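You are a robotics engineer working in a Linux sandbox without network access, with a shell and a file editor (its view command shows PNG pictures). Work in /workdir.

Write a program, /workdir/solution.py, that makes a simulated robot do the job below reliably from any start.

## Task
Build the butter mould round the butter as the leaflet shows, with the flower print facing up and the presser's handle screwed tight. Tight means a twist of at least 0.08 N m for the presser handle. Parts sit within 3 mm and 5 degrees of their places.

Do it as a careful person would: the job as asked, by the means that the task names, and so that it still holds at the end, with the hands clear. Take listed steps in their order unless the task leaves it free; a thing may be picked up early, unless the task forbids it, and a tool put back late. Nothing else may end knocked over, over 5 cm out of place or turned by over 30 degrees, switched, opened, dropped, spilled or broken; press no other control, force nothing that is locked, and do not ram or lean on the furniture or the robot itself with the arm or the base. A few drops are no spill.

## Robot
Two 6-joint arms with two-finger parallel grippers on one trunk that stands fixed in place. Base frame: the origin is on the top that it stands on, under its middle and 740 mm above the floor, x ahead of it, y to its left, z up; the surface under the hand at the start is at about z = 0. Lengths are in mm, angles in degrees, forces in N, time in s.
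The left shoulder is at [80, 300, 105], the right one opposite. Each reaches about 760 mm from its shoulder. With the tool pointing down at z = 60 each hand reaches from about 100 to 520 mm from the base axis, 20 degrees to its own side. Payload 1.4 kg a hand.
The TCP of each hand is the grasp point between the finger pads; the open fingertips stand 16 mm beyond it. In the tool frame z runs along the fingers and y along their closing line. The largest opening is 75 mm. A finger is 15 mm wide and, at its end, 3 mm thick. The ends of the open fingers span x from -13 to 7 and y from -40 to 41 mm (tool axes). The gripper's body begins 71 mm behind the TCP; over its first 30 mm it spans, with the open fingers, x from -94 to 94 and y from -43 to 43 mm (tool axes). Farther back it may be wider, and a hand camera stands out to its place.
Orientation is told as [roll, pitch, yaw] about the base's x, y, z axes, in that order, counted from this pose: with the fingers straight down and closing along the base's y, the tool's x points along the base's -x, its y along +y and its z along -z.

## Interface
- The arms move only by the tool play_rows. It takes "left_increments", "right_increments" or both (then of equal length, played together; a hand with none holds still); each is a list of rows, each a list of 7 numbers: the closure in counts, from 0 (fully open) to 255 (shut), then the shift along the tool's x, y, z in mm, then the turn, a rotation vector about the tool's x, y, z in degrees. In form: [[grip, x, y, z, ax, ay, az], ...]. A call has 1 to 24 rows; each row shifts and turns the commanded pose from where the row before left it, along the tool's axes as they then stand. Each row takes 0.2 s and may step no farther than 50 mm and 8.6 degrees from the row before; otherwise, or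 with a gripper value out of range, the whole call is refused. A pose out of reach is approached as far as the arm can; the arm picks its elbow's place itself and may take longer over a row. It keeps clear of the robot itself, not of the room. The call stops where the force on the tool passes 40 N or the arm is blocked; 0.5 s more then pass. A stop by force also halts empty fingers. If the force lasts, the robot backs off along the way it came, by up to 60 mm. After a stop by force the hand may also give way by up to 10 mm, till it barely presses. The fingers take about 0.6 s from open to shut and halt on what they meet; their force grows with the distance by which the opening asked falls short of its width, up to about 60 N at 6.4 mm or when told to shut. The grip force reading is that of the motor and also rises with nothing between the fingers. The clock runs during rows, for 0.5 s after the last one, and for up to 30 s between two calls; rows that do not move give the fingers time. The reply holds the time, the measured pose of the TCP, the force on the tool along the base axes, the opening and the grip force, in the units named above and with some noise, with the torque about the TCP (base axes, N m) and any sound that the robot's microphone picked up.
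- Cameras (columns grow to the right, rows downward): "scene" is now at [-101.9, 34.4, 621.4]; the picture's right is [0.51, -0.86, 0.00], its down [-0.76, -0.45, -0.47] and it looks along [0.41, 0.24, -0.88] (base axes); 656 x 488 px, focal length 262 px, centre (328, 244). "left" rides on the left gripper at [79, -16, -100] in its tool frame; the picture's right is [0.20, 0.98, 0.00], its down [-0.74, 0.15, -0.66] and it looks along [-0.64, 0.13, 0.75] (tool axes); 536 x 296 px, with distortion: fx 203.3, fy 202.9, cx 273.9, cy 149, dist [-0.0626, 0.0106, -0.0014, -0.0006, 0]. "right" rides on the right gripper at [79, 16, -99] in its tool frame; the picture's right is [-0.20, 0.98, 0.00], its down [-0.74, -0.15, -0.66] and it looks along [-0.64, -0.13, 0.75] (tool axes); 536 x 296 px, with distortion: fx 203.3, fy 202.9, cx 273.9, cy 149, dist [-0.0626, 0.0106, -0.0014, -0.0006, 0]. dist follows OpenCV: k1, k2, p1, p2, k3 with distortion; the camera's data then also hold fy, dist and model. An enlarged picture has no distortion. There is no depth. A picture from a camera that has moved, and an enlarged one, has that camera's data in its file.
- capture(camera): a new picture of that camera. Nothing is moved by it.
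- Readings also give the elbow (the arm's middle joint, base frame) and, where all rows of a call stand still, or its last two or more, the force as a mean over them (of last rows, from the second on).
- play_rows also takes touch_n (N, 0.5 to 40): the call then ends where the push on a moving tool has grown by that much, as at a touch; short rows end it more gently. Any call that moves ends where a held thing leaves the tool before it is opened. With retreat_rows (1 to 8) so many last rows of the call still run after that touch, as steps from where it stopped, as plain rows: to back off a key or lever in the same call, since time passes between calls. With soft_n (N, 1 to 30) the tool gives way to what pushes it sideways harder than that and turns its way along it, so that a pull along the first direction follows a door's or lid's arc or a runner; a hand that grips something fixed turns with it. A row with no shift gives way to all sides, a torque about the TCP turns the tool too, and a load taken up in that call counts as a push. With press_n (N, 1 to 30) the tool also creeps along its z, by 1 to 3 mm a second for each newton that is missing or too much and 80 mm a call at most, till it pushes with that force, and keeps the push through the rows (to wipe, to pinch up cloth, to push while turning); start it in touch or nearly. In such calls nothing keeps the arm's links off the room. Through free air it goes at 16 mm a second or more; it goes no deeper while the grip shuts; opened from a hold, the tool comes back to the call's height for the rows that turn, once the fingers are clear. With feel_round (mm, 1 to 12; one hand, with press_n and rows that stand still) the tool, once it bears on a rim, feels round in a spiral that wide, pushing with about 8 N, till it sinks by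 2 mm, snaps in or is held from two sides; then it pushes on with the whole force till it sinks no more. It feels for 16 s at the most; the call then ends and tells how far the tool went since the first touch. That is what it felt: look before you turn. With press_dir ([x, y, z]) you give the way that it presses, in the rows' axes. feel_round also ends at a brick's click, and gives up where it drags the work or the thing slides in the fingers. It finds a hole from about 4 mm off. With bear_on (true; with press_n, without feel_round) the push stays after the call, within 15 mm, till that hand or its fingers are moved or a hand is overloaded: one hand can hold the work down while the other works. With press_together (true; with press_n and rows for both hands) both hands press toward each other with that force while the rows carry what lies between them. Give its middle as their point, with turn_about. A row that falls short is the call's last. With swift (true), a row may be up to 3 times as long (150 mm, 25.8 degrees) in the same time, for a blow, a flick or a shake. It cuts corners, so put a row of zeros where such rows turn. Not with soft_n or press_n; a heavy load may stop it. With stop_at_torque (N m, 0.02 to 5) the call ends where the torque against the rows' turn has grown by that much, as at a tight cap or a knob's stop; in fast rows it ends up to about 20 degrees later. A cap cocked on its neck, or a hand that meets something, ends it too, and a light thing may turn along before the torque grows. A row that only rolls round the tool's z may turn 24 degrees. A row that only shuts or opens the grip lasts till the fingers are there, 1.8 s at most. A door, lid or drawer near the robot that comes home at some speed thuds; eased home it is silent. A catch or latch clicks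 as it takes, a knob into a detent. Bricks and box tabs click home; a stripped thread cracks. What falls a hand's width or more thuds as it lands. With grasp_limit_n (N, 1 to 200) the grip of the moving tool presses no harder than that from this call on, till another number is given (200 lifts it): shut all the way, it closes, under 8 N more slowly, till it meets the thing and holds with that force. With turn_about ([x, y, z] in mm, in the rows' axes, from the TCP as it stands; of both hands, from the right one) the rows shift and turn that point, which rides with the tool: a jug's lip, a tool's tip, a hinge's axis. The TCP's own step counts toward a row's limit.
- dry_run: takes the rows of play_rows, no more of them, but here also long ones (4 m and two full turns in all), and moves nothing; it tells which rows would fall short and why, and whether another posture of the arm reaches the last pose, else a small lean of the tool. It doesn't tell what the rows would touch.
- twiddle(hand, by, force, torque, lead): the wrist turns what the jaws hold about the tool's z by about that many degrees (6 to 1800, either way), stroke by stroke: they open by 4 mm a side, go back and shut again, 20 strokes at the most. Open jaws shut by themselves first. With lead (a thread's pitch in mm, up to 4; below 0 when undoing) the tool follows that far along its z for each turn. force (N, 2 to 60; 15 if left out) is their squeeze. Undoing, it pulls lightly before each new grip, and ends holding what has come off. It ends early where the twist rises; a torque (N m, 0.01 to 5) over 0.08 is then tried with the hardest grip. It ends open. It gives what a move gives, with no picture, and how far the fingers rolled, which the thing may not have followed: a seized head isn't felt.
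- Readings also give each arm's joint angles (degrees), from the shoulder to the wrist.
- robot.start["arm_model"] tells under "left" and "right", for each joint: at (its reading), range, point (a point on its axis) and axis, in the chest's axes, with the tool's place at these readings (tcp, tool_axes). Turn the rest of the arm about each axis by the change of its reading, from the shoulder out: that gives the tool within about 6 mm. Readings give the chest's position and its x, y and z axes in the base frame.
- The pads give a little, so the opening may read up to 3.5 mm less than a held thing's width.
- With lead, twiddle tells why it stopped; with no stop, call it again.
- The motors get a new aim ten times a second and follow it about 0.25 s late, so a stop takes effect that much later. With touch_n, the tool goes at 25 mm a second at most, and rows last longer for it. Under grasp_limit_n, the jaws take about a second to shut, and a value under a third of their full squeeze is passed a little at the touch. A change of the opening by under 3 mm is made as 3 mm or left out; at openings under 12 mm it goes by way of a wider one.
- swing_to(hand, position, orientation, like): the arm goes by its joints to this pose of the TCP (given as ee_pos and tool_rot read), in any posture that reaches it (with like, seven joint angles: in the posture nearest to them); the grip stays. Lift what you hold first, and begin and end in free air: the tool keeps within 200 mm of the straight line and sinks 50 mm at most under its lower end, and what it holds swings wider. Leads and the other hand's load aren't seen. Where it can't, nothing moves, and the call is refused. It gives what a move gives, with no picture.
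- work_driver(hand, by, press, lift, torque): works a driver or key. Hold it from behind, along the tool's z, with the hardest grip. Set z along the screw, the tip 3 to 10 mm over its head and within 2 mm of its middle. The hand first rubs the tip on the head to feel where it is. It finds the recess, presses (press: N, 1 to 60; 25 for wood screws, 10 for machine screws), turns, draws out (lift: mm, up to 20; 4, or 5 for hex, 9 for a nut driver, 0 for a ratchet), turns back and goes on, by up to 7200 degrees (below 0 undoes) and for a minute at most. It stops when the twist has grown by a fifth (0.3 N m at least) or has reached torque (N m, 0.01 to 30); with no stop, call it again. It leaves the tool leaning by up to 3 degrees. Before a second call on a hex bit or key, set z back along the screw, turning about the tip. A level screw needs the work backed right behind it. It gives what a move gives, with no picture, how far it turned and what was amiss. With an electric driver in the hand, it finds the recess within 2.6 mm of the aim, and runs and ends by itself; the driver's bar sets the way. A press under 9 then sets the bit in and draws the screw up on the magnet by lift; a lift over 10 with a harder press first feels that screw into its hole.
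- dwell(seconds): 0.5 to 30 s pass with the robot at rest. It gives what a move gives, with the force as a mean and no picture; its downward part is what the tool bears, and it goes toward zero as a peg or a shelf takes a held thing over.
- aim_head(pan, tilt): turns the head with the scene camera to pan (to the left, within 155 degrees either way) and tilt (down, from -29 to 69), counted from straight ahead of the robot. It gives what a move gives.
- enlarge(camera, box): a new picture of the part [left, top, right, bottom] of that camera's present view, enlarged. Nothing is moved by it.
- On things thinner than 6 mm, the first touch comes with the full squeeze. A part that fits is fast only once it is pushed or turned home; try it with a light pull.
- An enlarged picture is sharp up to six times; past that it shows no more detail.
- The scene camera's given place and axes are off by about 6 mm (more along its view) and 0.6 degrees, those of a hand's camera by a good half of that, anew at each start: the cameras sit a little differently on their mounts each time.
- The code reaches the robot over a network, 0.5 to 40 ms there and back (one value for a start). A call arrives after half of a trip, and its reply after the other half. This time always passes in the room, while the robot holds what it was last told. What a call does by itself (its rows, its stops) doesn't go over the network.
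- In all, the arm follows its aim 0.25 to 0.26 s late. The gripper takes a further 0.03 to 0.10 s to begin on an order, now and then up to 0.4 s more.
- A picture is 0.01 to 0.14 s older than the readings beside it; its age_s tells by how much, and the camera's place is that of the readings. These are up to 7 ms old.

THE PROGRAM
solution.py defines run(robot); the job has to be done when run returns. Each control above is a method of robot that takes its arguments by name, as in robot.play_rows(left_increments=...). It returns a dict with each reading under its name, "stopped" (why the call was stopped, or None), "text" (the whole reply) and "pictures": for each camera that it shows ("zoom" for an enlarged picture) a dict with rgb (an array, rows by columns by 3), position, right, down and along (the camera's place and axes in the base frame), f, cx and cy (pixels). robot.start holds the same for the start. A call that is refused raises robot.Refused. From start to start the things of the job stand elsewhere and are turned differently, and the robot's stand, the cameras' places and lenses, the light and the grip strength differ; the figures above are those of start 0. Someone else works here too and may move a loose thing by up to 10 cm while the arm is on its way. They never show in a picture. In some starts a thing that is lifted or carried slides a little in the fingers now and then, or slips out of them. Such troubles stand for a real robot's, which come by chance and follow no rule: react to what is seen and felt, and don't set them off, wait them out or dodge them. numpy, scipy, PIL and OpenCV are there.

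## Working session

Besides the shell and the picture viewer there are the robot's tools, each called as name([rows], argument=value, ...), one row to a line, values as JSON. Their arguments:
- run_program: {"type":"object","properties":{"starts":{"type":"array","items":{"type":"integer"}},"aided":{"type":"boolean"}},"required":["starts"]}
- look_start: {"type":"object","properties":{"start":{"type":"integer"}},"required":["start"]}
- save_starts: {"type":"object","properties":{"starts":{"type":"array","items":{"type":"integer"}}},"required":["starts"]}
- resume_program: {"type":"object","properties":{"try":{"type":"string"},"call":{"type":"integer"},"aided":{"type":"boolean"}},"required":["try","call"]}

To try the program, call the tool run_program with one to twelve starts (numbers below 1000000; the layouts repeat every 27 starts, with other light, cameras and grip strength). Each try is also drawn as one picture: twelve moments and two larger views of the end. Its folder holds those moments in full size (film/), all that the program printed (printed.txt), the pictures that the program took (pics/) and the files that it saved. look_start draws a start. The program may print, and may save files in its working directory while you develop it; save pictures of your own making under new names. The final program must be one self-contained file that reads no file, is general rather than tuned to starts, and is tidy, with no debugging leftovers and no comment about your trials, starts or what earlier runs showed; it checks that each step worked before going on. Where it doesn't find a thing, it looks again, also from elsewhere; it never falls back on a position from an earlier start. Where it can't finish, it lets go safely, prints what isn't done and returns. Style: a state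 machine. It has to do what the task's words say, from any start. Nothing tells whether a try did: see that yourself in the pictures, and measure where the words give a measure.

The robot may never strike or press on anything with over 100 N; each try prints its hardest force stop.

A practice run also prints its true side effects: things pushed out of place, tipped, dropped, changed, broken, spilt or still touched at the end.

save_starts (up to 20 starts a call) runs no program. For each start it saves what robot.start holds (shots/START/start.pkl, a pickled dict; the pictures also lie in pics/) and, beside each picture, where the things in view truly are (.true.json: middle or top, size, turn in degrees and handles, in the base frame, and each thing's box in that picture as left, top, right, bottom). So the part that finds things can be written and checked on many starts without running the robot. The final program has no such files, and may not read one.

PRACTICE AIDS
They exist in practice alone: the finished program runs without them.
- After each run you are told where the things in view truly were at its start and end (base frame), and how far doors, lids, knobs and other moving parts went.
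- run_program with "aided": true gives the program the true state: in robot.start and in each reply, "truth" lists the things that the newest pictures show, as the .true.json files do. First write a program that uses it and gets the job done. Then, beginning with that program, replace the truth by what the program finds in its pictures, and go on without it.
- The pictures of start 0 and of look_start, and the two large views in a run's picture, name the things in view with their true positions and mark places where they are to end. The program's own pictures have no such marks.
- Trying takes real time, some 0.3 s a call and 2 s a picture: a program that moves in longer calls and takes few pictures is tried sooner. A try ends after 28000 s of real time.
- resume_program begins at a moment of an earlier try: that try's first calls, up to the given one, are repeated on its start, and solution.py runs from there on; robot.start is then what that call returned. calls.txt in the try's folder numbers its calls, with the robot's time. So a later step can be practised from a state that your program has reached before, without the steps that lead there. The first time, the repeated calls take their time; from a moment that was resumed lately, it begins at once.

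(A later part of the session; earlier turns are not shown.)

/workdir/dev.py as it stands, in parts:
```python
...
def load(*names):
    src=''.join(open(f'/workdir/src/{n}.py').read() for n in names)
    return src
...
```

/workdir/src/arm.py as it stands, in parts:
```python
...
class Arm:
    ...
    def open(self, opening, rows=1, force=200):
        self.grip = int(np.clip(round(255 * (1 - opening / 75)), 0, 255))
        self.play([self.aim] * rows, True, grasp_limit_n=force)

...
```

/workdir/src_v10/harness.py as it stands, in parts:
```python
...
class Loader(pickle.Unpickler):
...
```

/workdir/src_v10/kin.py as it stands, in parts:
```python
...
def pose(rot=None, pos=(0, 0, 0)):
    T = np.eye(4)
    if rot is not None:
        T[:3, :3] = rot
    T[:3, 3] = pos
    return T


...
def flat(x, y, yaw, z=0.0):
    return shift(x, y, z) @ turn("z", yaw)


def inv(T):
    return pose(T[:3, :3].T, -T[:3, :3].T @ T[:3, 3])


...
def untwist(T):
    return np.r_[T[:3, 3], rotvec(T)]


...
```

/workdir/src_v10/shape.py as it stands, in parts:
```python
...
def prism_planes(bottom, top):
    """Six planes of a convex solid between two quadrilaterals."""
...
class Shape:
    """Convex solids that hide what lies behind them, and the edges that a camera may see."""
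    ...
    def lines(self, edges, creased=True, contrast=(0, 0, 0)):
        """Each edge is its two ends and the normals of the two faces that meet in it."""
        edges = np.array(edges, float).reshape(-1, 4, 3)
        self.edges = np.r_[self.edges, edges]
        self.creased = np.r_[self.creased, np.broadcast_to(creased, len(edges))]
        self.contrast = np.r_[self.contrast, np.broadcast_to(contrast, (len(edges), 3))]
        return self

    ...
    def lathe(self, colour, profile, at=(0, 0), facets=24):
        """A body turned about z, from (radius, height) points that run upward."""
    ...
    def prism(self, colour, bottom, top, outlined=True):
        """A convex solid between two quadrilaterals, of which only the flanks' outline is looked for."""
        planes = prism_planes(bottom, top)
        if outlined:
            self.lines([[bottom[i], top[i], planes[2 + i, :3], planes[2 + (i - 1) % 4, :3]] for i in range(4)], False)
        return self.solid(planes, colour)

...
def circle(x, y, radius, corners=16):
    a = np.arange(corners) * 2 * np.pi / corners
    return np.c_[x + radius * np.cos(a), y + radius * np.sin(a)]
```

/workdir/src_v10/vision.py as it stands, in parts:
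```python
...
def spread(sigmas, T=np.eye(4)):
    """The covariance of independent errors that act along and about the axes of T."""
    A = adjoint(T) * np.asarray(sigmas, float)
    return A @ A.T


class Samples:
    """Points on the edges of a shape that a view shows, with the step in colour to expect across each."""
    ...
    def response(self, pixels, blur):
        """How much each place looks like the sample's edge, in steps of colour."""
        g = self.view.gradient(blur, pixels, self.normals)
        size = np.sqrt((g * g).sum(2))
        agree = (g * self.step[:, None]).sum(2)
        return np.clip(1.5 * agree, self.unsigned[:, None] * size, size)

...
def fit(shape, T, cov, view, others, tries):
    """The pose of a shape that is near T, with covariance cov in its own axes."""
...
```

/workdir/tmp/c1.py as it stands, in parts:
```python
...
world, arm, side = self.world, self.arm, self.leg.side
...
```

```bash
cd /workdir && cat tmp/c24.py; echo ------; cat tmp/c25.py; echo -----; cat tmp/rp.py | head -60; echo ----; cat dev.py; echo; echo ----; cat tmp/s1.py; cat sub.py
```

```text
exec(open('/workdir/tmp/rp.py').read().split("if __name__")[0])
import time
for a in sys.argv[1:]:
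    d,n,name=a.split(':'); job,_,_=Loader(open(f'runs/{d}/ck/{int(n):04d}.pkl','rb')).load(); w=job.world
    print(a,{k:(*w.pose(k)[:3,3].round().astype(int).tolist(),int(yaw_of(w.pose(k)))) for k in w.things() if w.parent[k] is None})
    print(' joints',w.value['left joints'],w.value['right joints'])
    goals={g:job.seat(g) for g in PLACES if g not in job.filled and kind_of(g)==kind_of(name)}
    for righting in (False,True):
        r=Router(w,name,goals,job.failed,None,righting)
        a=np.isfinite(r.costs).sum((1,3)); t=time.time(); r.add_rests(job.eyes.bare); b=np.isfinite(r.costs).sum((1,3))
        leg=r.route(None,3+righting)
        print(' reach',a.tolist(),'checked',b[:len(a)].tolist(),'rests',len(b)-len(a),leg and (leg.side,leg.goal,leg.cost),time.time()-t)
------
exec(open('/workdir/tmp/rp.py').read().split("if __name__")[0])
rows=[]
for d in sorted(glob.glob('runs/051_*')):
    job,_,_=Loader(open(sorted(glob.glob(d+'/ck/*'))[-1],'rb')).load(); w=job.world; row=[]
    txt=open(d+'/log.txt').read()
    for n,long in (('crock','crock'),('bowl','bowl'),('leaflet','leaflet')):
        m=_re.findall(long+r"\((-?\d+),(-?\d+),(-?\d+) y(-?\d+)",txt); v=job.shots[n]; v.T=w.pose(v.camera); im=v.rgb.copy()
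        print(d[5:],n,m[:1],w.pose(n)[:2,3].round(),round(yaw_of(w.pose(n))))
        if m:
            x,y,z,a=map(int,m[0]); s=Samples(SHAPES[n],flat(x,y,a+180),v,Shape(),7.0)
            for p in s.pixels: cv2.circle(im,tuple(p.round().astype(int).tolist()),1,(0,255,0),-1)
        row.append(im[:,60:476])
    rows.append(np.hstack(row))
cv2.imwrite('tmp/a.png',np.vstack(rows)[...,::-1])
-----
# replay watches: rp.py KINDS RUNGLOB...   (env PATCH = python code applied after loading)
import os,sys,glob,json,re as _re
os.chdir('/workdir'); SRC=''.join(open(f'src/{n}.py').read() for n in 'head kin shape vision find parts arm world rummage eyes plan job'.split())
for a,b in json.loads(os.environ.get('SUB','[]')): assert a in SRC,a; SRC=SRC.replace(a,b)
os.makedirs('/tmp/rp',exist_ok=True); H=open('src/harness.py').read(); os.chdir('/tmp/rp'); exec(SRC+H); os.chdir('/workdir')
from PIL import Image
def pic(f):
    d=json.load(open(f[:-4]+'.json')); d['rgb']=np.array(Image.open(f).convert('RGB')); return d
class Fake:
    n=0;t=0;dir=None
    class Refused(Exception): pass
    def capture(s,camera): s.n+=1; return {'pictures':{camera:pic(s.files[s.n])}}
    def enlarge(s,camera,box): s.n+=1; return {'pictures':{'zoom':pic(s.files[s.n])}}
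def files(d):
    ns=[int(l.split()[0]) for l in open(d+'/calls.txt') if 'capture' in l or 'enlarge' in l]
    fs=[f for f in sorted(glob.glob(d+'/pics/*.png'),key=lambda f:int(f.split('/')[-1].split('_')[0]))]
    return dict(zip(ns[::-1],fs[::-1]))
ROBOT=Fake(); VERB=int(os.environ.get('V',0)); OUT=[]
def trace(*a):
    if a[0]=='  ERR': OUT.append(a[3])
    if VERB: print(ROBOT.n,*[f"{x:.2f}" if isinstance(x,(float,np.floating)) else x for x in a])
draw_=show
def show(job,v,label,num=None):
    if VERB and isinstance(v,list):
        os.chdir('/tmp/rp'); [draw_(job,x,label,ROBOT.n-len(v)+1+k) for k,x in enumerate(v)]; os.chdir('/workdir')
    if isinstance(v,list): compare(job,label)
def known(log,n):
    KNOWN.clear()
    for l in log:
        if ' TRUTH ' in l and int(l.split()[0])<=n:
            now=[(m[0],*map(int,m[1:])) for m in _re.findall(r"(\w+)\((-?\d+),(-?\d+),(-?\d+) y(-?\d+) t(\d+)\)",l)]
            KNOWN[:]=[t for t in KNOWN if t[0] in('side','end','yoke') or t[0] not in [x[0] for x in now]]+now
def tryw(job):
    try: job.watch()
    except Setback as e: print("setback",ROBOT.dir,ROBOT.n,e)
def load_ck(d,n):
    ROBOT.files=files(d); ROBOT.dir=d; job,state,ROBOT.n=Loader(open(f'{d}/ck/{n:04d}.pkl','rb')).load(); return job
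if __name__=='__main__':
  for kind in sys.argv[1].split(','):
    E=[]
    for d in [d for g in sys.argv[2:] for d in sorted(glob.glob(f'runs/{g}*'))]:
        log=open(d+'/log.txt').read().splitlines(); job=None
        for l in log:
            w=l.split()
            if w[2:4]==['==','line_up'] and w[4]==kind and job is None: job=load_ck(d,int(w[0])); OUT.clear()
            elif job and w[2]=='watch': ROBOT.n=int(w[0])-3; known(log,int(w[0])); job.gripping=lambda:True; tryw(job)
            elif job and w[2]=='==':
                if OUT and w[3]!='recover': E.append(OUT[-1]); VERB and print(d,w[0],OUT[-1])
                job=None
    E=np.array(E); print(kind,len(E),'mean',E.mean(0),'rms',np.sqrt((E**2).mean(0)),'worst x',np.sort(np.abs(E[:,0]))[-4:],'y',np.sort(np.abs(E[:,1]))[-3:])
----
import itertools
import pickle, json, time, glob, sys
def load(*names):
    src=''.join(open(f'/workdir/src/{n}.py').read() for n in names)
    return src
exec(load('head','kin','shape','vision','parts'))
np.set_printoptions(precision=2,suppress=True,linewidth=170)
def draw(view, items, others=None, k=2, crop=None):
    im=cv2.resize(view.rgb,None,fx=k,fy=k,interpolation=cv2.INTER_CUBIC)
    for n,(shape,T) in enumerate(items):
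        o=Shape.joined([s.moved(t) for m,(s,t) in enumerate(items) if m!=n]+([others] if others else []))
        s=Samples(shape,T,view,o,5.0)
        if not len(s.edge): continue
        off,tr=s.offsets(T,2.5)
        for p,o_,t in zip(s.pixels,off,tr):
            c=(0,255,0) if abs(o_)<0.8 and t>.3 else ((0,200,255) if t>.3 else (255,0,255))
            cv2.circle(im,tuple(np.round(((p+.5)*k-.5)*16).astype(int).tolist()),16,c,-1,cv2.LINE_AA,4)
    return im
def save(ims,path,cols=2):
    w=max(i.shape[1] for i in ims);h=max(i.shape[0] for i in ims)
    W=np.zeros((h*((len(ims)+cols-1)//cols),w*cols,3),np.uint8)
    for k,i in enumerate(ims): W[h*(k//cols):h*(k//cols)+i.shape[0],w*(k%cols):w*(k%cols)+i.shape[1]]=i
    cv2.imwrite(path,W[...,::-1])

----
exec(open('dev.py').read()); exec(load('find','arm','world','eyes'))
KIND={'butter mould base':'base','flower print plate':'plate','chilled butter block':'butter','grooved side board':'side','end board':'end','clamping yoke':'yoke','presser plate':'presser','presser handle':'handle','milk setting bowl':'bowl','butter saucer':'saucer','leaflet':'leaflet','board rack':'rack','cream crock':'crock'}
def trace(*a):
    if len(sys.argv)>1: print('   ',*[round(x,2) if isinstance(x,float) else x for x in a])
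class Fake:
    def __init__(s,n):
        s.S=pickle.load(open(f'runs/008_start{n}/shots.pkl','rb')); s.start=pickle.load(open(f'shots/{n}/start.pkl','rb')); s.r=s.S['wide']
    def capture(s,camera): return s.r
    def enlarge(s,camera,box):
        w=s.r['pictures']['scene']; k=656/(box[2]-box[0]); out=np.zeros((488,656,3),np.uint8)
        z=dict(w,f=w['f']*k,cx=(w['cx']-box[0])*k,cy=(w['cy']-box[1])*k)
        for i in range(3):
            for j in range(3):
                t=s.S[i,j]; a=z['f']/t['f']
                M=np.array([[a,0,z['cx']-.5-a*(t['cx']-.5)],[0,a,z['cy']-.5-a*(t['cy']-.5)]])
                m=cv2.warpAffine(np.ones((488,656),np.uint8),M,(656,488),flags=cv2.INTER_NEAREST); m=cv2.dilate(m,np.ones((3,3),np.uint8))>0
                out[m]=cv2.warpAffine(t['rgb'],M,(656,488),flags=cv2.INTER_CUBIC,borderMode=cv2.BORDER_REPLICATE)[m]
        z['rgb']=out; return dict(s.r,pictures={'zoom':z})
if __name__=='__main__':
  for n in [int(a) for a in sys.argv[1:]] or (0,8,9,13,14,17,22,24):
    t0=time.time(); r=Fake(n); arms={s:Arm(r,s) for s in MOUNT}; w=World(arms,r.start); e=Eyes(r,w)
    arms['left'].q=np.array([135.,45,35,60,0,0]);arms['right'].q=np.array([-135.,45,35,60,0,0]); e.survey()
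    out=[]
    for x in json.load(open(f'shots/{n}/pics/000_scene.true.json'))['things']:
        k=KIND[x['name']]; c=[(np.linalg.norm(e.middle(m)[:2]-x['centre'][:2]),m) for m in w.things() if kind_of(m)==k]
        if k in('side','end'): continue
        if not c: out.append(k+':MISSING'); continue
        d,m=min(c); T=w.pose(m)@(inv(LYING) if k=='handle' else np.eye(4))
        out.append(f"{k}:{d:.0f}/{wrap(yaw_of(T)-x['yaw']-(90 if k=='yoke' else 0),360 if k in('rack','handle') else 180):.0f}")
    print(n,' '.join(out),f'{time.time()-t0:.0f}s')
    pickle.dump((w.value,w.parent),open(f'tmp/survey{n}.pkl','wb'))
def sub(f,a,b):
    f='/workdir/src/'+f+'.py' if '/' not in f else f
    s=open(f).read(); assert s.count(a)==1,(f,a,s.count(a)); open(f,'w').write(s.replace(a,b))
def between(f,a,b,new):
    f='/workdir/src/'+f+'.py'; s=open(f).read(); assert s.count(a)==1,(f,a,s.count(a)); i=s.index(a); j=s.index(b,i+1) if b else len(s)
    open(f,'w').write(s[:i]+new+s[j:])
```

```bash
cd /workdir && cat src/vision.py src/harness.py; ls runs | tail -30; cat tmp/sc.py; cat tmp/x.py
```

```text
# ---------------------------------------------------------------- fitting shapes to pictures

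class View:
    """An undistorted picture and the pose of its camera."""

    def __init__(self, picture, T=None):
        rgb = np.ascontiguousarray(picture["rgb"])
        self.f, self.centre = picture["f"], np.array([picture["cx"], picture["cy"]]) - 0.5
        self.size = np.array(rgb.shape[1::-1])
        if picture.get("dist") is not None:
            lens = np.array([[self.f, 0, self.centre[0]], [0, picture["fy"], self.centre[1]], [0, 0, 1]])
            ideal = lens.copy()
            ideal[1, 1] = self.f
            rgb = cv2.undistort(rgb, lens, np.array(picture["dist"], float), None, ideal)
        self.rgb = rgb
        self.T = camera_pose(picture) if T is None else T
        self.colour = tint_of(rgb)
        self.slopes = {}

    def project(self, points):
        p = apply(inv(self.T), points)
        return self.centre + self.f * p[..., :2] / np.maximum(p[..., 2:], 1.0)

    def rays(self, pixels):
        return np.c_[(pixels - self.centre) / self.f, np.ones(len(pixels))] @ self.T[:3, :3].T

    def covers(self, pixels, border=3):
        return ((pixels > border) & (pixels < self.size - 1 - border)).all(-1)

    def gradient(self, blur, pixels, normals):
        """The change of colour across the picture along the normals, scaled to a step's height."""
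        if blur not in self.slopes:
            soft = cv2.GaussianBlur(self.colour, (0, 0), blur) * np.float32(2.5 * np.hypot(blur, 1.0) / 8)
            self.slopes[blur] = cv2.Sobel(soft, -1, 1, 0), cv2.Sobel(soft, -1, 0, 1)
        gx, gy = (lookup(g, pixels) for g in self.slopes[blur])
        return gx * normals[:, None, :1].astype(np.float32) + gy * normals[:, None, 1:].astype(np.float32)


def camera_pose(picture):
    axes = np.c_[picture["right"], picture["down"], picture["along"]]
    return pose(Rotation.from_matrix(axes).as_matrix(), picture["position"])


def lookup(image, pixels):
    pixels = pixels.astype(np.float32)
    return cv2.remap(image, pixels[..., 0], pixels[..., 1], cv2.INTER_LINEAR, borderMode=cv2.BORDER_CONSTANT)


def adjoint(T):
    """Carries a small motion (mm, degrees) from the axes of T into the axes that T is given in."""
    R, p = T[:3, :3], T[:3, 3]
    return np.block([[R, np.radians(np.cross(p, R.T).T)], [np.zeros((3, 3)), R]])


def spread(sigmas, T=np.eye(4)):
    """The covariance of independent errors that act along and about the axes of T."""
    A = adjoint(T) * np.asarray(sigmas, float)
    return A @ A.T


class Samples:
    """Points on the edges of a shape that a view shows, with the step in colour to expect across each."""

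    def __init__(self, shape, T, view, others, spacing):
        self.view = view
        placed = shape.moved(T)
        eye = view.T[:3, 3]
        a, b, n1, n2 = placed.edges.transpose(1, 0, 2)
        front1, front2 = ((eye - a) * n1).sum(1) > 0, ((eye - a) * n2).sum(1) > 0
        shown = (front1 != front2) | (placed.creased & front1)
        length = np.linalg.norm(b - a, axis=1)
        depth = np.maximum(np.linalg.norm((a + b) / 2 - eye, axis=1), 40.0)
        count = np.where(shown, np.ceil(length * view.f / depth / spacing), 0).astype(int)
        edge = np.repeat(np.arange(len(a)), count)
        along = (np.arange(len(edge)) - np.repeat(np.cumsum(count) - count, count) + 0.5) / count[edge]
        way = (b - a)[edge] / length[edge, None]
        points = a[edge] + way * (along * length[edge])[:, None]
        pixels = view.project(points)
        tangent = (view.project(points + 0.1 * way) - pixels) * 10
        stretch = np.linalg.norm(tangent, axis=1) + 1e-9
        normals = np.c_[tangent[:, 1], -tangent[:, 0]] / stretch[:, None]
        weight = np.minimum(stretch * length[edge] / count[edge] / spacing, 1.5)
        keep = view.covers(pixels) & ((points - eye) @ view.T[:3, 2] > 20)
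        edge, points, pixels, normals, weight = (v[keep] for v in (edge, points, pixels, normals, weight))
        keep = np.zeros(len(edge), bool)
        step = np.zeros((len(edge), 3))
        if len(edge):
            scene = Shape.joined([placed, others])
            distance = (points - eye) @ view.T[:3, 2]
            clear = (n1 + n2)[edge] * 0.35
            keep = scene.cast(eye, points + clear - eye)[0] > 0.995
            tint1, tint2 = (scene.cast(eye, view.rays(pixels + s * normals))[1] for s in (2.0, -2.0))
            for s in (3.5, -3.5):
                keep &= others.cast(eye, view.rays(pixels + s * normals))[0] > distance - 3
            step = np.where(placed.contrast[edge].any(1)[:, None], placed.contrast[edge], tint1 - tint2)
            weight = weight * np.where(np.linalg.norm(step, axis=1) > 15, 1.0, 0.5)
        self.edge, self.pixels, self.normals, self.weight = (v[keep] for v in (edge, pixels, normals, weight))
        self.points = apply(inv(T), points[keep])
        height = np.linalg.norm(step[keep], axis=1)
        self.unsigned = np.interp(height, [15, 30, 60], [1, 0.7, 0]).astype(np.float32)
        self.scale = view.f / np.linalg.norm(points[keep] - eye, axis=1)
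        self.step = (step[keep] / np.maximum(height, 1)[:, None]).astype(np.float32)

    def response(self, pixels, blur):
        """How much each place looks like the sample's edge, in steps of colour."""
        g = self.view.gradient(blur, pixels, self.normals)
        size = np.sqrt((g * g).sum(2))
        agree = (g * self.step[:, None]).sum(2)
        return np.clip(1.5 * agree, self.unsigned[:, None] * size, size)

    def motion(self, T):
        """Pixels per mm and per degree that the samples move with the shape."""
        here = self.view.project(apply(T, self.points))
        return np.stack([(self.view.project(apply(T @ twist(d), self.points)) - here) * 100 for d in np.eye(6) / 100], -1)

    def offsets(self, T, reach):
        """The distance along each normal to the edge in the picture, and how far to trust it."""
        way = np.arange(-reach - 1, reach + 1.01, 0.5)
        here = self.view.project(apply(T, self.points))
        line = here[:, None] + self.normals[:, None] * way[None, :, None]
        side = (self.normals[:, ::-1] * [1.3, -1.3])[:, None]
        profile = sum(self.response(line + k * side, 0.8) for k in (-1, 0, 1)) / 3
        mid, before, after = profile[:, 1:-1], profile[:, :-2], profile[:, 2:]
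        merit = (mid >= before) * (mid > after) * mid / (mid + 25) * np.exp(-0.5 * (way[1:-1] / (0.7 * reach)) ** 2)
        rows, best = np.arange(len(here)), merit.argmax(1)
        m, b, a = mid[rows, best], before[rows, best], after[rows, best]
        offset = way[best + 1] + 0.25 * (a - b) / np.maximum(2 * m - a - b, 1e-6)
        trust = np.where(merit[rows, best] > 0, m * m / (m * m + 15.0 ** 2), 0)
        return np.where(trust > 0, offset, 0), trust


Fit = namedtuple("Fit", "T cov support amount weakest")


def refine(shape, T, prior, cov, view, others, reaches):
    """Draw the shape's edges onto those in the picture, held by what was known before; a whole edge may be a little off."""
    known = np.linalg.inv(cov + 1e-8 * np.eye(6))
    for reach in reaches:
        s = Samples(shape, T, view, others, 7.0)
        if not len(s.edge):
            return Fit(T, cov, 0.0, 0.0, 0.0)
        J = (s.motion(T) * s.normals[:, :, None]).sum(1)
        noise = (0.7 + 0.2 * reach) ** 2 + np.bincount(s.edge, s.weight)[s.edge] * (0.15 * s.scale) ** 2
        reach = np.hypot(reach, 0.6 * s.scale.mean())
        for _ in range(2):
            offset, trust = s.offsets(T, reach)
            away, move = untwist(inv(prior) @ T), np.zeros(6)
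            for scale in np.array([0.6, 0.4, 0.3, 0.25]) * reach:
                w = s.weight * trust / (1 + ((offset - J @ move) / scale) ** 2) ** 2 / noise
                info = known + J.T @ (w[:, None] * J)
                move = np.linalg.solve(info, J.T @ (w * offset) - known @ away)
            T = T @ twist(move)
    met = s.weight * trust * np.exp(-0.5 * ((offset - J @ move) / np.hypot(1.2, 0.3 * s.scale)) ** 2)
    borne, due = (J[:, :3].T @ (w[:, None] * J[:, :3]) + 3 * np.mean(J[:, :3] ** 2) * np.eye(3) for w in (met, s.weight))
    weakest = np.linalg.eigvals(np.linalg.solve(due, borne)).real.min()
    return Fit(T, np.linalg.inv(info), met.sum() / s.weight.sum(), s.weight.sum(), weakest)


def guesses(shape, T, cov, view, others, most):
    """The likeliest poses on a grid along the three ways in which the picture is least sure."""
    s = Samples(shape, T, view, others, 7.0)
    if len(s.edge) > 160:
        s = Samples(shape, T, view, others, 7.0 * len(s.edge) / 160)
    if len(s.edge) < 8:
        return [T]
    root = np.linalg.cholesky(cov + 1e-8 * np.eye(6))
    motion = s.motion(T) @ root
    _, size, ways = np.linalg.svd(motion.reshape(-1, 6) / np.sqrt(len(s.edge)), full_matrices=False)
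    blur = float(np.clip(np.round((125 * size[:3].prod() / 6000) ** (1 / 3) / 1.5), 1.5, 6))
    axes = [np.linspace(-2.8, 2.8, 2 * min(int(2.8 * v / (1.5 * blur)) + 1, 20) + 1) for v in size[:3]]
    grid = np.stack(np.meshgrid(*axes, indexing="ij"), -1).reshape(-1, 3)
    grid = grid[np.linalg.norm(grid, axis=1) < 3.2]
    moves = grid @ ways[:3]
    r = s.response(s.pixels[:, None] + (motion @ moves.T).transpose(0, 2, 1), blur)
    score = s.weight @ (r / (r + 30)) / s.weight.sum() - 0.004 * (grid ** 2).sum(1)
    found, top = [], score.max()
    while len(found) < most and score.max() > 0.8 * top - 0.01:
        best = score.argmax()
        found.append(T @ twist(root @ moves[best]))
        score[np.linalg.norm((grid - grid[best]) * size[:3], axis=1) < 4 * blur] = -1
    return found


def fit(shape, T, cov, view, others, tries):
    """The pose of a shape that is near T, with covariance cov in its own axes."""
    doubt = np.sqrt(np.trace(cov[:3, :3]) + np.trace(cov[3:, 3:]) / 3) * view.f / max(np.linalg.norm((T - view.T)[:3, 3]), 80)
    if tries and doubt > 3:
        rough = [refine(shape, start, T, cov, view, others, (9, 5, 3)) for start in guesses(shape, T, cov, view, others, tries)]
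        start = max(rough, key=lambda f: f.support * np.sqrt(f.amount)).T
    else:
        start = refine(shape, T, T, cov, view, others, (np.clip(2.5 * doubt, 4, 10),)).T
    return refine(shape, start, T, cov, view, others, (4, 2.5))


# ================================================================ development harness
import pickle, os, time, traceback
np.set_printoptions(precision=2, suppress=True, linewidth=200)
LOG = open("log.txt", "w")
os.makedirs("ov", exist_ok=True); os.makedirs("ck", exist_ok=True)
class Counted:
    def __init__(s, robot, n=0): s._r, s.n, s.t = robot, n, 0
    def __getattr__(s, k):
        v = getattr(s._r, k)
        if k in ("start", "Refused"): return v
        def call(**kw):
            s.n += 1; r = v(**kw); s.t = r.get("time_s", s.t)
            if r.get("stopped"): trace("STOPPED", k, r["stopped"])
            if "out of reach" in r.get("text", ""): trace("STOPPED reach", r["text"].split("out of reach")[1][:150].replace("\n", " "))
            snd = r.get("sound") or r.get("sounds")
            if snd: trace("SOUND", snd)
            elif any(w in r.get("text", "") for w in ("hear", "sound", "thud", "click", "crack")): trace("TEXT", r["text"][-300:])
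            if "truth" in r: log_truth(r["truth"])
            return r
        return call
KNOWN = []
SHORT = {"butter mould base": "base", "flower print plate": "plate", "chilled butter block": "butter", "grooved side board": "side", "end board": "end", "clamping yoke": "yoke", "presser plate": "presser", "presser handle": "handle"}
def log_truth(things):
    things = things["things"] if isinstance(things, dict) else things
    now = [(SHORT.get(t["name"], t["name"]), *map(int, t["centre"]), int(t["yaw"]), int(t["tilt"])) for t in things]
    new = [t for t in now if t not in KNOWN]
    names = [t[0] for t in now]
    KNOWN[:] = [t for t in KNOWN if t not in now and names.count(t[0]) < (2 if t[0] in ("side", "end", "yoke") else 1)][-30:] + now
    if new: trace(" TRUTH", *["%s(%d,%d,%d y%d t%d)" % t for t in new])
ROBOT = None
def trace(*a):
    print(f"{ROBOT.n:4d} {ROBOT.t:5.0f}", *[f"{x:.2f}" if isinstance(x, (float, np.floating)) else x for x in a], file=LOG, flush=True)
def show(job, view, label, num=None):
    if isinstance(view, list):
        for k, v in enumerate(view): show(job, v, label, ROBOT.n - len(view) + 1 + k)
        return compare(job, label)
    num = num or ROBOT.n
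    w = job.world; view.T = w.pose(view.camera); k = 1.5
    im = cv2.resize(view.rgb, None, fx=k, fy=k, interpolation=cv2.INTER_CUBIC)
    names = [n for n in w.things() if n not in SCENERY and np.linalg.norm(w.pose(n)[:3, 3] - view.T[:3, 3]) < (450 if view.camera != "scene camera" else 2000)]
    for n in names + ([kind_of(view.camera)] if label == "fingers" else []):
        s = Samples(w.shape(n), w.pose(n), view, w.surroundings(view, [n]), 7.0)
        if not len(s.edge): continue
        off, tr = s.offsets(w.pose(n), 2.5)
        for p, o, t in zip(s.pixels, off, tr):
            c = (0, 255, 0) if abs(o) < 0.8 and t > .3 else ((0, 200, 255) if t > .3 else (255, 0, 255))
            cv2.circle(im, tuple(np.round(((p + .5) * k - .5) * 16).astype(int).tolist()), 14, c, -1, cv2.LINE_AA, 4)
    cv2.putText(im, f"{num} {label}", (4, 16), 0, 0.55, (255, 255, 0), 2)
    cv2.imwrite(f"ov/{num:04d}.jpg", im[..., ::-1], [cv2.IMWRITE_JPEG_QUALITY, 88])
def compare(job, label):
    base = [t for t in KNOWN if t[0] == "base"]; name = job.leg.name
    if base and job.leg.goal and name in job.world.value:
        B = job.world.pose("base"); yaw = yaw_of(B) + wrap(base[-1][4] - yaw_of(B), 180)
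        est = apply(inv(B) @ job.world.pose(name), [0, 0, 14.5 if name == "presser" else BULK[kind_of(name)][2] / 2])
        d = [(est - apply(inv(flat(*base[-1][1:3], yaw, 3)), t[1:4]), t[5]) for t in KNOWN if t[0] == kind_of(name)]
        if d: e, tilt = min(d[-2:], key=lambda x: np.linalg.norm(x[0])); trace("  ERR", label, kind_of(name), e, "tilt", float(np.degrees(np.arccos(min(job.world.pose(name)[2, 2], 1)))), tilt)
class Saver(pickle.Pickler):
    def persistent_id(s, o):
        if o is ROBOT: return "ROBOT"
        if isinstance(o, type) and globals().get(o.__name__) is o: return o.__name__
class Loader(pickle.Unpickler):
    def persistent_load(s, k): return globals()[k]
def mark(job, state):
    trace("==", state.__name__, job.leg.name if job.leg else "")
    for v in [job.eyes.table, *job.eyes.lens.values()]:
        if v is not None: v.slopes = {}
    if job.eyes.table is not None: job.eyes.table.maps = {k: job.eyes.table.maps[k] for k in ("table", "top")}; job.eyes.table.colour = None
    for v in job.eyes.lens.values(): v.colour = v.rgb = None
    for a in job.arms.values(): a.reply = {k: v for k, v in a.reply.items() if k != "pictures"}
    if state.__name__ in CHECKPOINTS:
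        with open(f"ck/{ROBOT.n:04d}.pkl", "wb") as f: Saver(f).dump((job, state.__name__, ROBOT.n))
CHECKPOINTS = ("choose", "line_up", "push", "screw", "check", "grasp", "give_up", "carry", "recover", "regrip")
def run(robot):
    global ROBOT
    ROBOT = Counted(robot); t0 = time.time()
    try:
        if RESUME:
            job, state, ROBOT.n = Loader(open(RESUME, "rb")).load()
            job.run(getattr(job, ENTER or state))
        else:
            job = Job(ROBOT); job.run(job.wake)
    except Exception:
        trace(traceback.format_exc()); print(traceback.format_exc()[-600:])
    trace("END real", time.time() - t0, "cpu", time.process_time())
046_start223
046_start225
046_start226
046_start228
046_start229
046_start230
046_start232
046_start242
047_start217
047_start223
047_start242
048_start217
048_start223
049_start217
049_start223
050_start218
050_start219
050_start224
050_start227
050_start231
050_start233
050_start234
050_start235
050_start237
050_start238
050_start240
050_start241
051_start224
051_start231
051_start237
def survey(self):
    self.eyes.survey(); w = self.world
    views = {n: self.eyes.snap("scene", self.eyes.middle(n), 400) for n in ("crock", "bowl", "leaflet", "saucer") if n in w.value}
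    for v in views.values(): v.slopes = {}
    self.shots = views
    mark(self, self.choose)
Job.survey = survey
PATIENCE=6
```

```bash
cd /workdir && cat > tmp/c26.py <<'E'
import json,glob,numpy as np
KIND={'butter mould base':'base','flower print plate':'plate','chilled butter block':'butter','grooved side board':'side','end board':'end','clamping yoke':'yoke','presser plate':'presser','presser handle':'handle','milk setting bowl':'bowl','butter saucer':'saucer','leaflet':'leaflet','board rack':'rack','cream crock':'crock'}
for n in range(27):
    T={}
    for f in glob.glob(f'shots/{n}/pics/*.true.json'):
        for x in json.load(open(f))['things']:
            k=KIND.get(x['name'],x['name'])
            if k in('crock','bowl','leaflet') or k not in KIND.values(): T[k]=(*[round(v) for v in x['centre'][:2]],round(x['yaw']))
    print(n,T)
E
python3 tmp/c26.py
```

```text
0 {'bowl': (538, -160, -94), 'leaflet': (682, 300, -94)}
1 {'bowl': (444, -456, -105), 'leaflet': (586, -85, -101)}
2 {'bowl': (592, -390, -92), 'crock': (642, 559, -92)}
3 {'crock': (606, 449, -91), 'bowl': (573, -500, -91), 'leaflet': (655, -58, -92)}
4 {'crock': (539, 464, -81), 'bowl': (675, -476, -81), 'leaflet': (682, 81, -82)}
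5 {'crock': (604, 412, -89), 'leaflet': (616, -154, -92), 'bowl': (611, -538, -89)}
6 {'bowl': (501, -244, -96), 'leaflet': (646, 222, -93)}
7 {'crock': (551, 285, -85), 'leaflet': (634, -133, -89), 'bowl': (620, -663, -85)}
8 {'bowl': (550, -294, -102)}
9 {'leaflet': (649, -256, -98), 'crock': (567, 253, -87)}
10 {'leaflet': (610, -365, -91), 'crock': (584, 203, -89)}
11 {'leaflet': (583, -301, -89), 'crock': (604, 260, -90), 'bowl': (591, -690, -90)}
12 {'bowl': (582, -293, -92), 'crock': (624, 656, -92)}
13 {'crock': (517, 284, -76), 'leaflet': (706, -142, -75)}
14 {'crock': (598, 280, -90), 'leaflet': (656, -126, -92), 'bowl': (587, -670, -90)}
15 {'crock': (528, 468, -79), 'leaflet': (615, 101, -87), 'bowl': (697, -467, -79)}
16 {'bowl': (507, -406, -103), 'leaflet': (657, -20, -102)}
17 {'bowl': (531, -328, -104)}
18 {'crock': (548, 298, -82), 'leaflet': (651, -146, -89), 'bowl': (666, -645, -82)}
19 {'bowl': (553, -444, -96), 'crock': (661, 500, -96), 'leaflet': (646, -33, -101)}
20 {'crock': (633, 258, -94), 'leaflet': (661, -288, -93), 'bowl': (562, -689, -94)}
21 {'crock': (548, 524, -84), 'leaflet': (660, 179, -89), 'bowl': (639, -422, -84)}
22 {'bowl': (593, -469, -90), 'crock': (599, 481, -90), 'leaflet': (686, -25, -91)}
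23 {'bowl': (534, -302, -102)}
24 {'crock': (522, 414, -78), 'leaflet': (646, 2, -64)}
25 {'leaflet': (609, -269, -99), 'crock': (642, 225, -97), 'bowl': (522, -718, -97)}
26 {'leaflet': (590, 409, -79), 'bowl': (586, -168, -83)}
```

```bash
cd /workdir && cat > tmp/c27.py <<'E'
exec(open('/workdir/tmp/rp.py').read().split("if __name__")[0])
rows=[]
for d in sorted(glob.glob('runs/051_*'))[:2]:
    job,_,_=Loader(open(sorted(glob.glob(d+'/ck/*'))[-1],'rb')).load(); w=job.world
    rows.append(np.hstack([job.shots[n].rgb[:,a:b] for n,a,b in (('crock',130,530),('bowl',130,530),('leaflet',0,656))]))
cv2.imwrite('tmp/a.png',np.vstack(rows)[...,::-1])
E
python3 tmp/c27.py; python3 - <<'E'
import json
for n in (3,15):
  for x in json.load(open(f'/workdir/shots/{n}/pics/000_scene.true.json'))['things']:
    if x['name'] in('leaflet','cream crock','milk setting bowl'): print(x)
E
```

```text
{'name': 'cream crock', 'centre': [606.0, 449.0, 97.0], 'size': [220.0, 214.0, 193.0], 'yaw': -91.0, 'tilt': 0, 'foot_top_z': [0.0, 193.0], 'box': [114, 104, 197, 183]}
{'name': 'milk setting bowl', 'centre': [573.0, -500.0, 42.0], 'size': [304.0, 296.0, 85.0], 'yaw': -91.0, 'tilt': 0, 'foot_top_z': [0.0, 85.0], 'box': [449, 105, 551, 182]}
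{'name': 'leaflet', 'centre': [655.0, -58.0, 133.0], 'size': [420.0, 193.0, 265.0], 'yaw': -92.0, 'tilt': 0, 'foot_top_z': [0.0, 265.0], 'box': [251, 44, 421, 168]}
{'name': 'cream crock', 'centre': [528.0, 468.0, 97.0], 'size': [220.0, 214.0, 193.0], 'yaw': -79.0, 'tilt': 0, 'foot_top_z': [0.0, 193.0], 'box': [33, 103, 131, 225]}
{'name': 'leaflet', 'centre': [615.0, 101.0, 133.0], 'size': [420.0, 193.0, 265.0], 'yaw': -87.0, 'tilt': 0, 'foot_top_z': [0.0, 265.0], 'box': [111, 34, 330, 196]}
{'name': 'milk setting bowl', 'centre': [697.0, -467.0, 42.0], 'size': [304.0, 296.0, 85.0], 'yaw': -79.0, 'tilt': 0, 'foot_top_z': [0.0, 85.0], 'box': [392, 67, 495, 136]}
```

View /workdir/tmp/a.png

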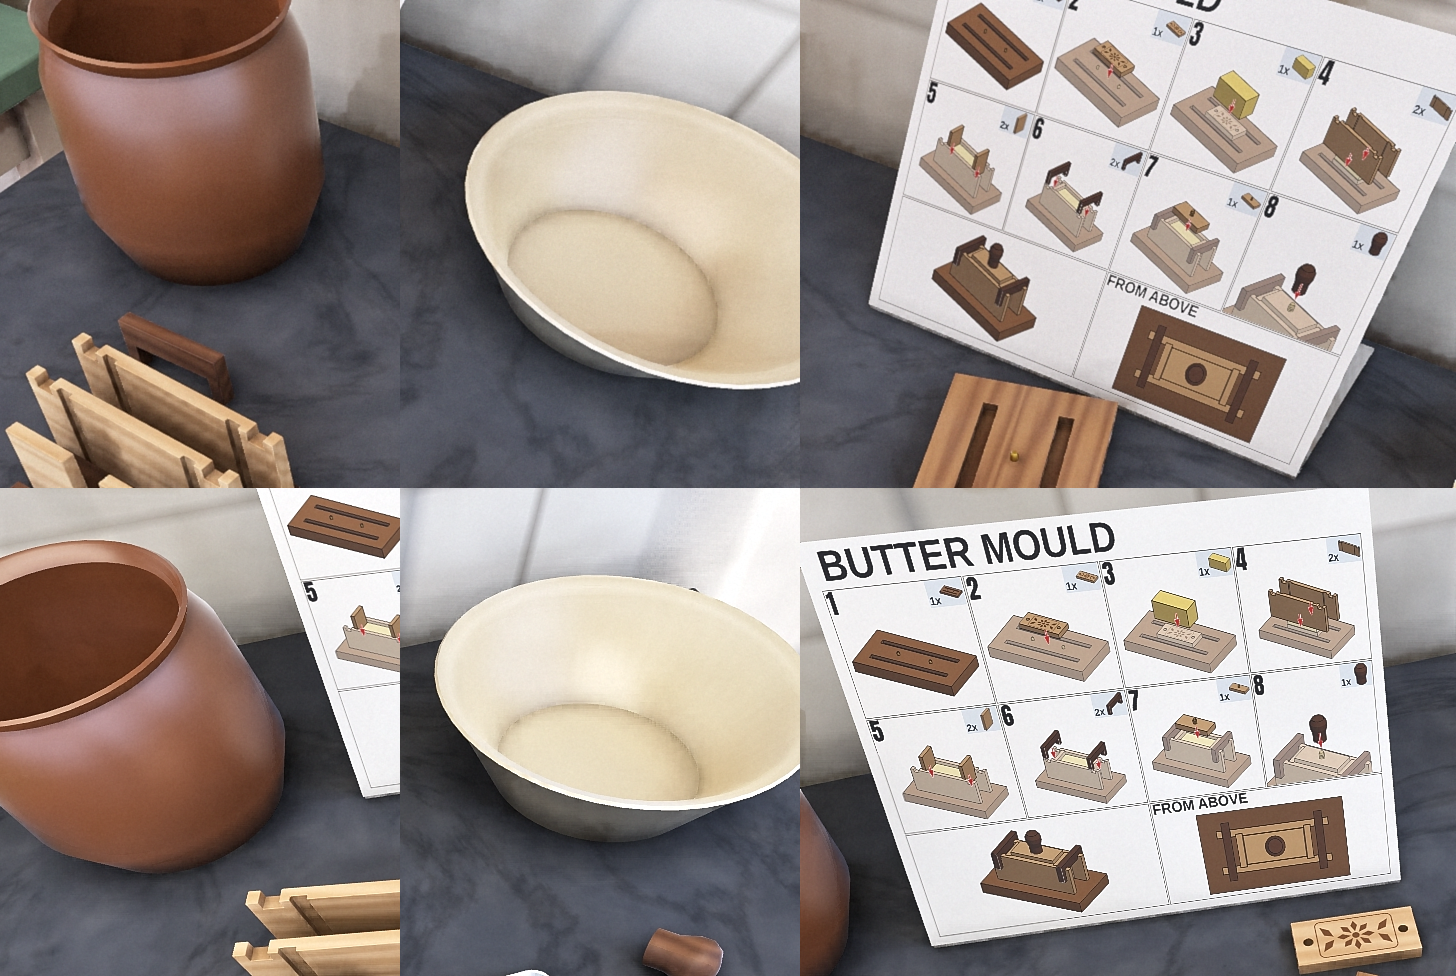

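```bash
cd /workdir && cat > tmp/c28.py <<'E'
exec(open('/workdir/tmp/rp.py').read().split("if __name__")[0])
from scipy.optimize import minimize
D=[]
for d in sorted(glob.glob('runs/051_*')):
    job,_,_=Loader(open(sorted(glob.glob(d+'/ck/*'))[-1],'rb')).load(); w=job.world; txt=open(d+'/log.txt').read(); tr={}
    for n in ('crock','bowl','leaflet'):
        m=_re.findall(n+r"\((-?\d+),(-?\d+),(-?\d+) y(-?\d+)",txt); v=job.shots[n]; v.T=w.pose(v.camera)
        if m: x,y,z,a=map(int,m[0]); tr[n]=flat(x,y,a+180)
    D.append((job,tr))
def leaf(p):
    y0,y1,h,x=p
    bottom,top=([[-x, y, z], [x, y, z], [x, y-5, z], [-x, y-5, z]] for y,z in ((y0,3),(y1,h)))
    s=Shape().prism("white",bottom,top); pl=prism_planes(bottom,top)
    return s.lines([[bottom[0],bottom[1],pl[2,:3],pl[0,:3]]],False)
MAKE={'crock':lambda p:Shape().lathe('dark',[(p[0],0),(p[1],p[2]),(p[3],p[4]),(p[5],p[6]),(p[7],186),(p[7]+.1,193)],facets=32),
      'bowl':lambda p:Shape().lathe('white',[(p[0],0),(p[1],p[2]),(p[3],82),(p[3]+.1,85)],facets=40),'leaflet':leaf}
P0={'crock':[75,100,45,108,100,100,160,96],'bowl':[88,140,76,149],'leaflet':[96,-39,265,210]}
def score(n,p,blur=2.):
    sh=MAKE[n](p); tot=0
    for (job,tr),T in zip(D,POSE):
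        v=job.shots[n]; s=Samples(sh,T,v,Shape(),7.0); r=s.response(s.pixels[:,None],blur)[:,0]; tot+=s.weight@(r/(r+30))/s.weight.sum()
    return tot
rows=[]
for n in sys.argv[1:]:
    p=np.array(P0[n],float)
    for blur in (6.,4.,2.5,1.5):
        POSE=[]
        for job,tr in D:
            T=tr.get(n,job.world.pose(n)); f=fit(MAKE[n](p),T,spread([8,8,5,.4,.4,1]),job.shots[n],Shape(),3); POSE.append(f.T)
            if blur==1.5: print(n,f.support,f.weakest,untwist(inv(T)@f.T))
        for it in range(3):
          for i in range(len(p)):
            c=[p+np.eye(len(p))[i]*d*blur/4 for d in (-4,-2,-1,0,1,2,4)]; p=max(c,key=lambda q:score(n,q,blur))
        print(n,blur,p,score(n,p,blur))
    row=[]
    for (job,tr),T in zip(D,POSE):
        v=job.shots[n]; im=v.rgb.copy()
        for q in Samples(MAKE[n](p),T,v,Shape(),7.0).pixels: cv2.circle(im,tuple(q.round().astype(int).tolist()),2,(0,255,0),-1)
        row.append(cv2.resize(im,None,fx=.65,fy=.65,interpolation=cv2.INTER_AREA))
    rows.append(np.hstack(row))
cv2.imwrite('tmp/a.png',np.vstack(rows)[...,::-1])
E
time python3 tmp/c28.py crock bowl leaflet
```

```text
crock 6.0 [ 79.5 100.   36.  111.  106.  100.  158.5  97.5] 1.5235414652446644
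crock 4.0 [ 78.5 100.   36.  111.  106.  100.  158.5  97.5] 1.4909763346464748
crock 2.5 [ 78.5  100.    36.   111.   106.   101.25 161.    98.75] 1.4203008793281942
crock 0.1299710814044901 0.10645503721699728 [-11.4    7.41  -3.02  -0.05  -0.06  -0.02]
crock 0.6203789413055856 0.46502627476797087 [-3.67 10.86  7.46  0.04  0.05 -0.  ]
crock 0.6298654582178805 0.45983198147073495 [-2.94 20.34  7.15 -0.06  0.05 -0.02]
crock 1.5 [ 79.25 100.38  36.38 111.   106.   103.5  159.88  99.12] 1.3420555912448122
bowl 6.0 [ 77.5 140.   76.  149. ] 2.1372253953110305
bowl 4.0 [ 78.5 140.   76.  149. ] 2.125037981173973
bowl 2.5 [ 82.88 140.62  76.   149.  ] 2.098268334378221
bowl 0.8504639594159122 0.8406513056076431 [-0.69  9.57  4.43  0.17 -0.12  0.02]
bowl 0.762274538334177 0.6783866820499724 [11.6   6.09  2.33  0.2  -0.08 -0.02]
bowl 0.8051441002422188 0.7459899926712902 [13.59  7.76  4.5   0.23 -0.04  0.  ]
bowl 1.5 [ 84.   140.62  76.   149.  ] 2.0995376557372367
leaflet 6.0 [ 97.5 -36.  247.  210. ] 2.366891212968027
leaflet 4.0 [ 98.5 -33.  237.  210. ] 2.4108887594031265
leaflet 2.5 [ 99.12 -33.   234.5  210.  ] 2.4288251385618254
leaflet 0.9618309473864712 0.9521260115357262 [-3.92 -4.85  0.81  0.24 -0.12 -0.  ]
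leaflet 0.9628917485044829 0.9348082233217817 [ 3.92 -4.21  0.73  0.3  -0.02  0.42]
leaflet 0.9515734953858067 0.912302264558106 [6.52 1.85 1.12 0.24 0.03 0.92]
leaflet 1.5 [ 99.5  -33.38 233.75 210.  ] 2.4372807476225584
real	0m16.315s
user	0m17.760s
sys	0m0.499s
```

View /workdir/tmp/a.png

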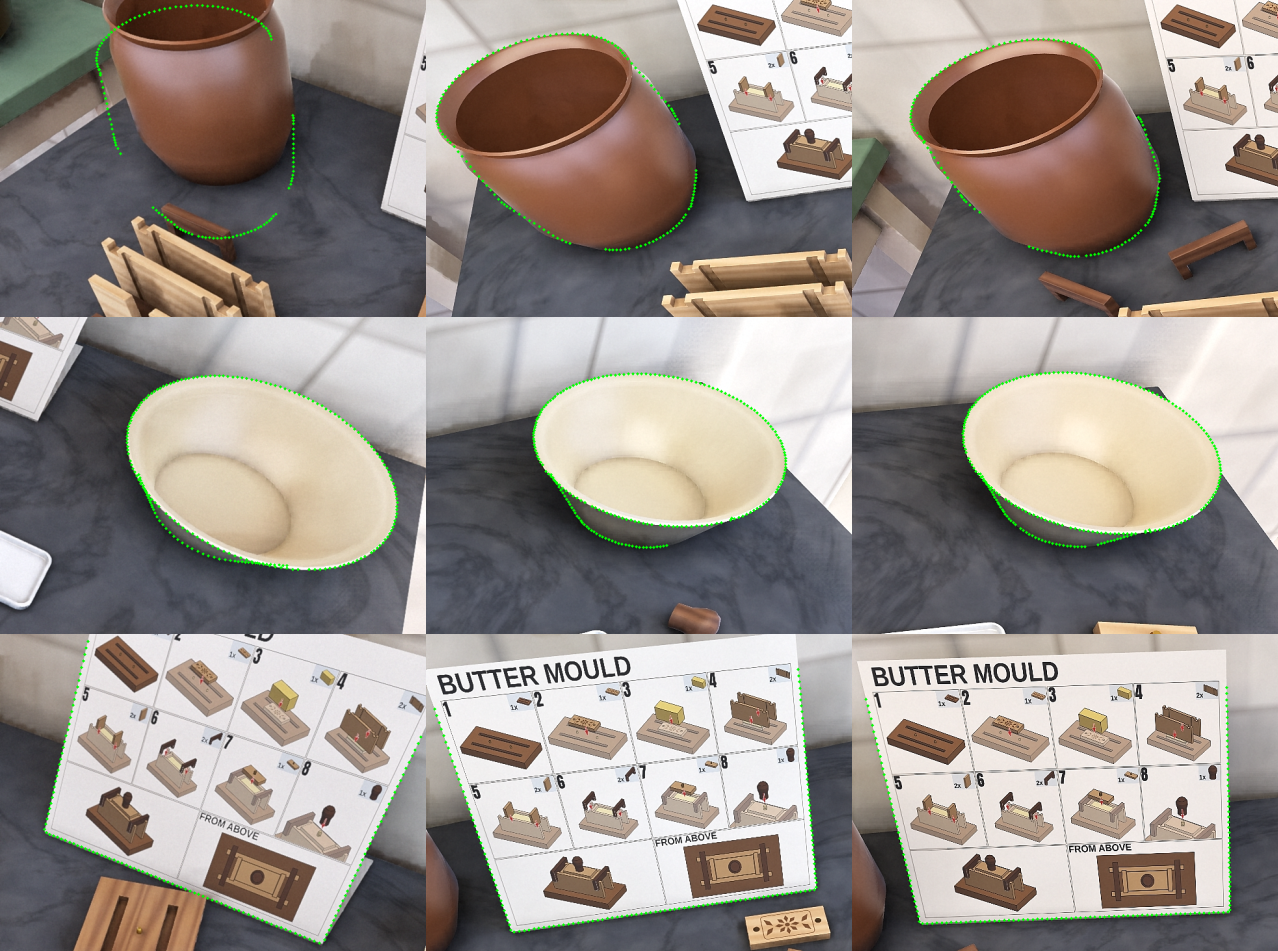

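```bash
cd /workdir && python3 - <<'E'
s=open('tmp/c28.py').read()
s=s.replace("[(p[0],0),(p[1],p[2]),(p[3],p[4]),(p[5],p[6]),(p[7],186),(p[7]+.1,193)]","[(p[0],0),(p[1],p[2]),(p[3],p[4]),(p[5],p[6]),(p[8],p[9]),(p[7],187),(p[7]+.1,193)]")
s=s.replace("[75,100,45,108,100,100,160,96]","[76,100,42,108,100,100,150,97,86,176]")
s=s.replace("spread([8,8,5,.4,.4,1])","spread([30,30,2,.2,.2,1])")
open('tmp/c28.py','w').write(s)
E
python3 tmp/c28.py crock
```

```text
crock 6.0 [ 79.  106.   43.5 108.  103.  103.  156.  100.   98.  183.5] 1.8972153177817979
crock 4.0 [ 78.  106.   44.5 108.  102.  105.  156.  101.   99.  177.5] 1.904620746746628
crock 2.5 [ 78.62 105.38  45.12 108.   103.25 105.62 154.75 101.    99.   178.75] 1.851753131224152
crock 0.6031558709880274 0.5566589006538151 [82.43 55.21  0.83  0.    0.02  0.01]
crock 0.6834338200583244 0.5850266713254774 [-1.61  7.13  4.03 -0.07  0.01  0.04]
crock 0.6697716468552171 0.5586236061372998 [-0.51 17.39  4.01 -0.06 -0.01 -0.15]
crock 1.5 [ 79.   106.12  46.25 108.   103.25 105.62 155.88 101.    98.62 178.38] 1.7668076361529597
```

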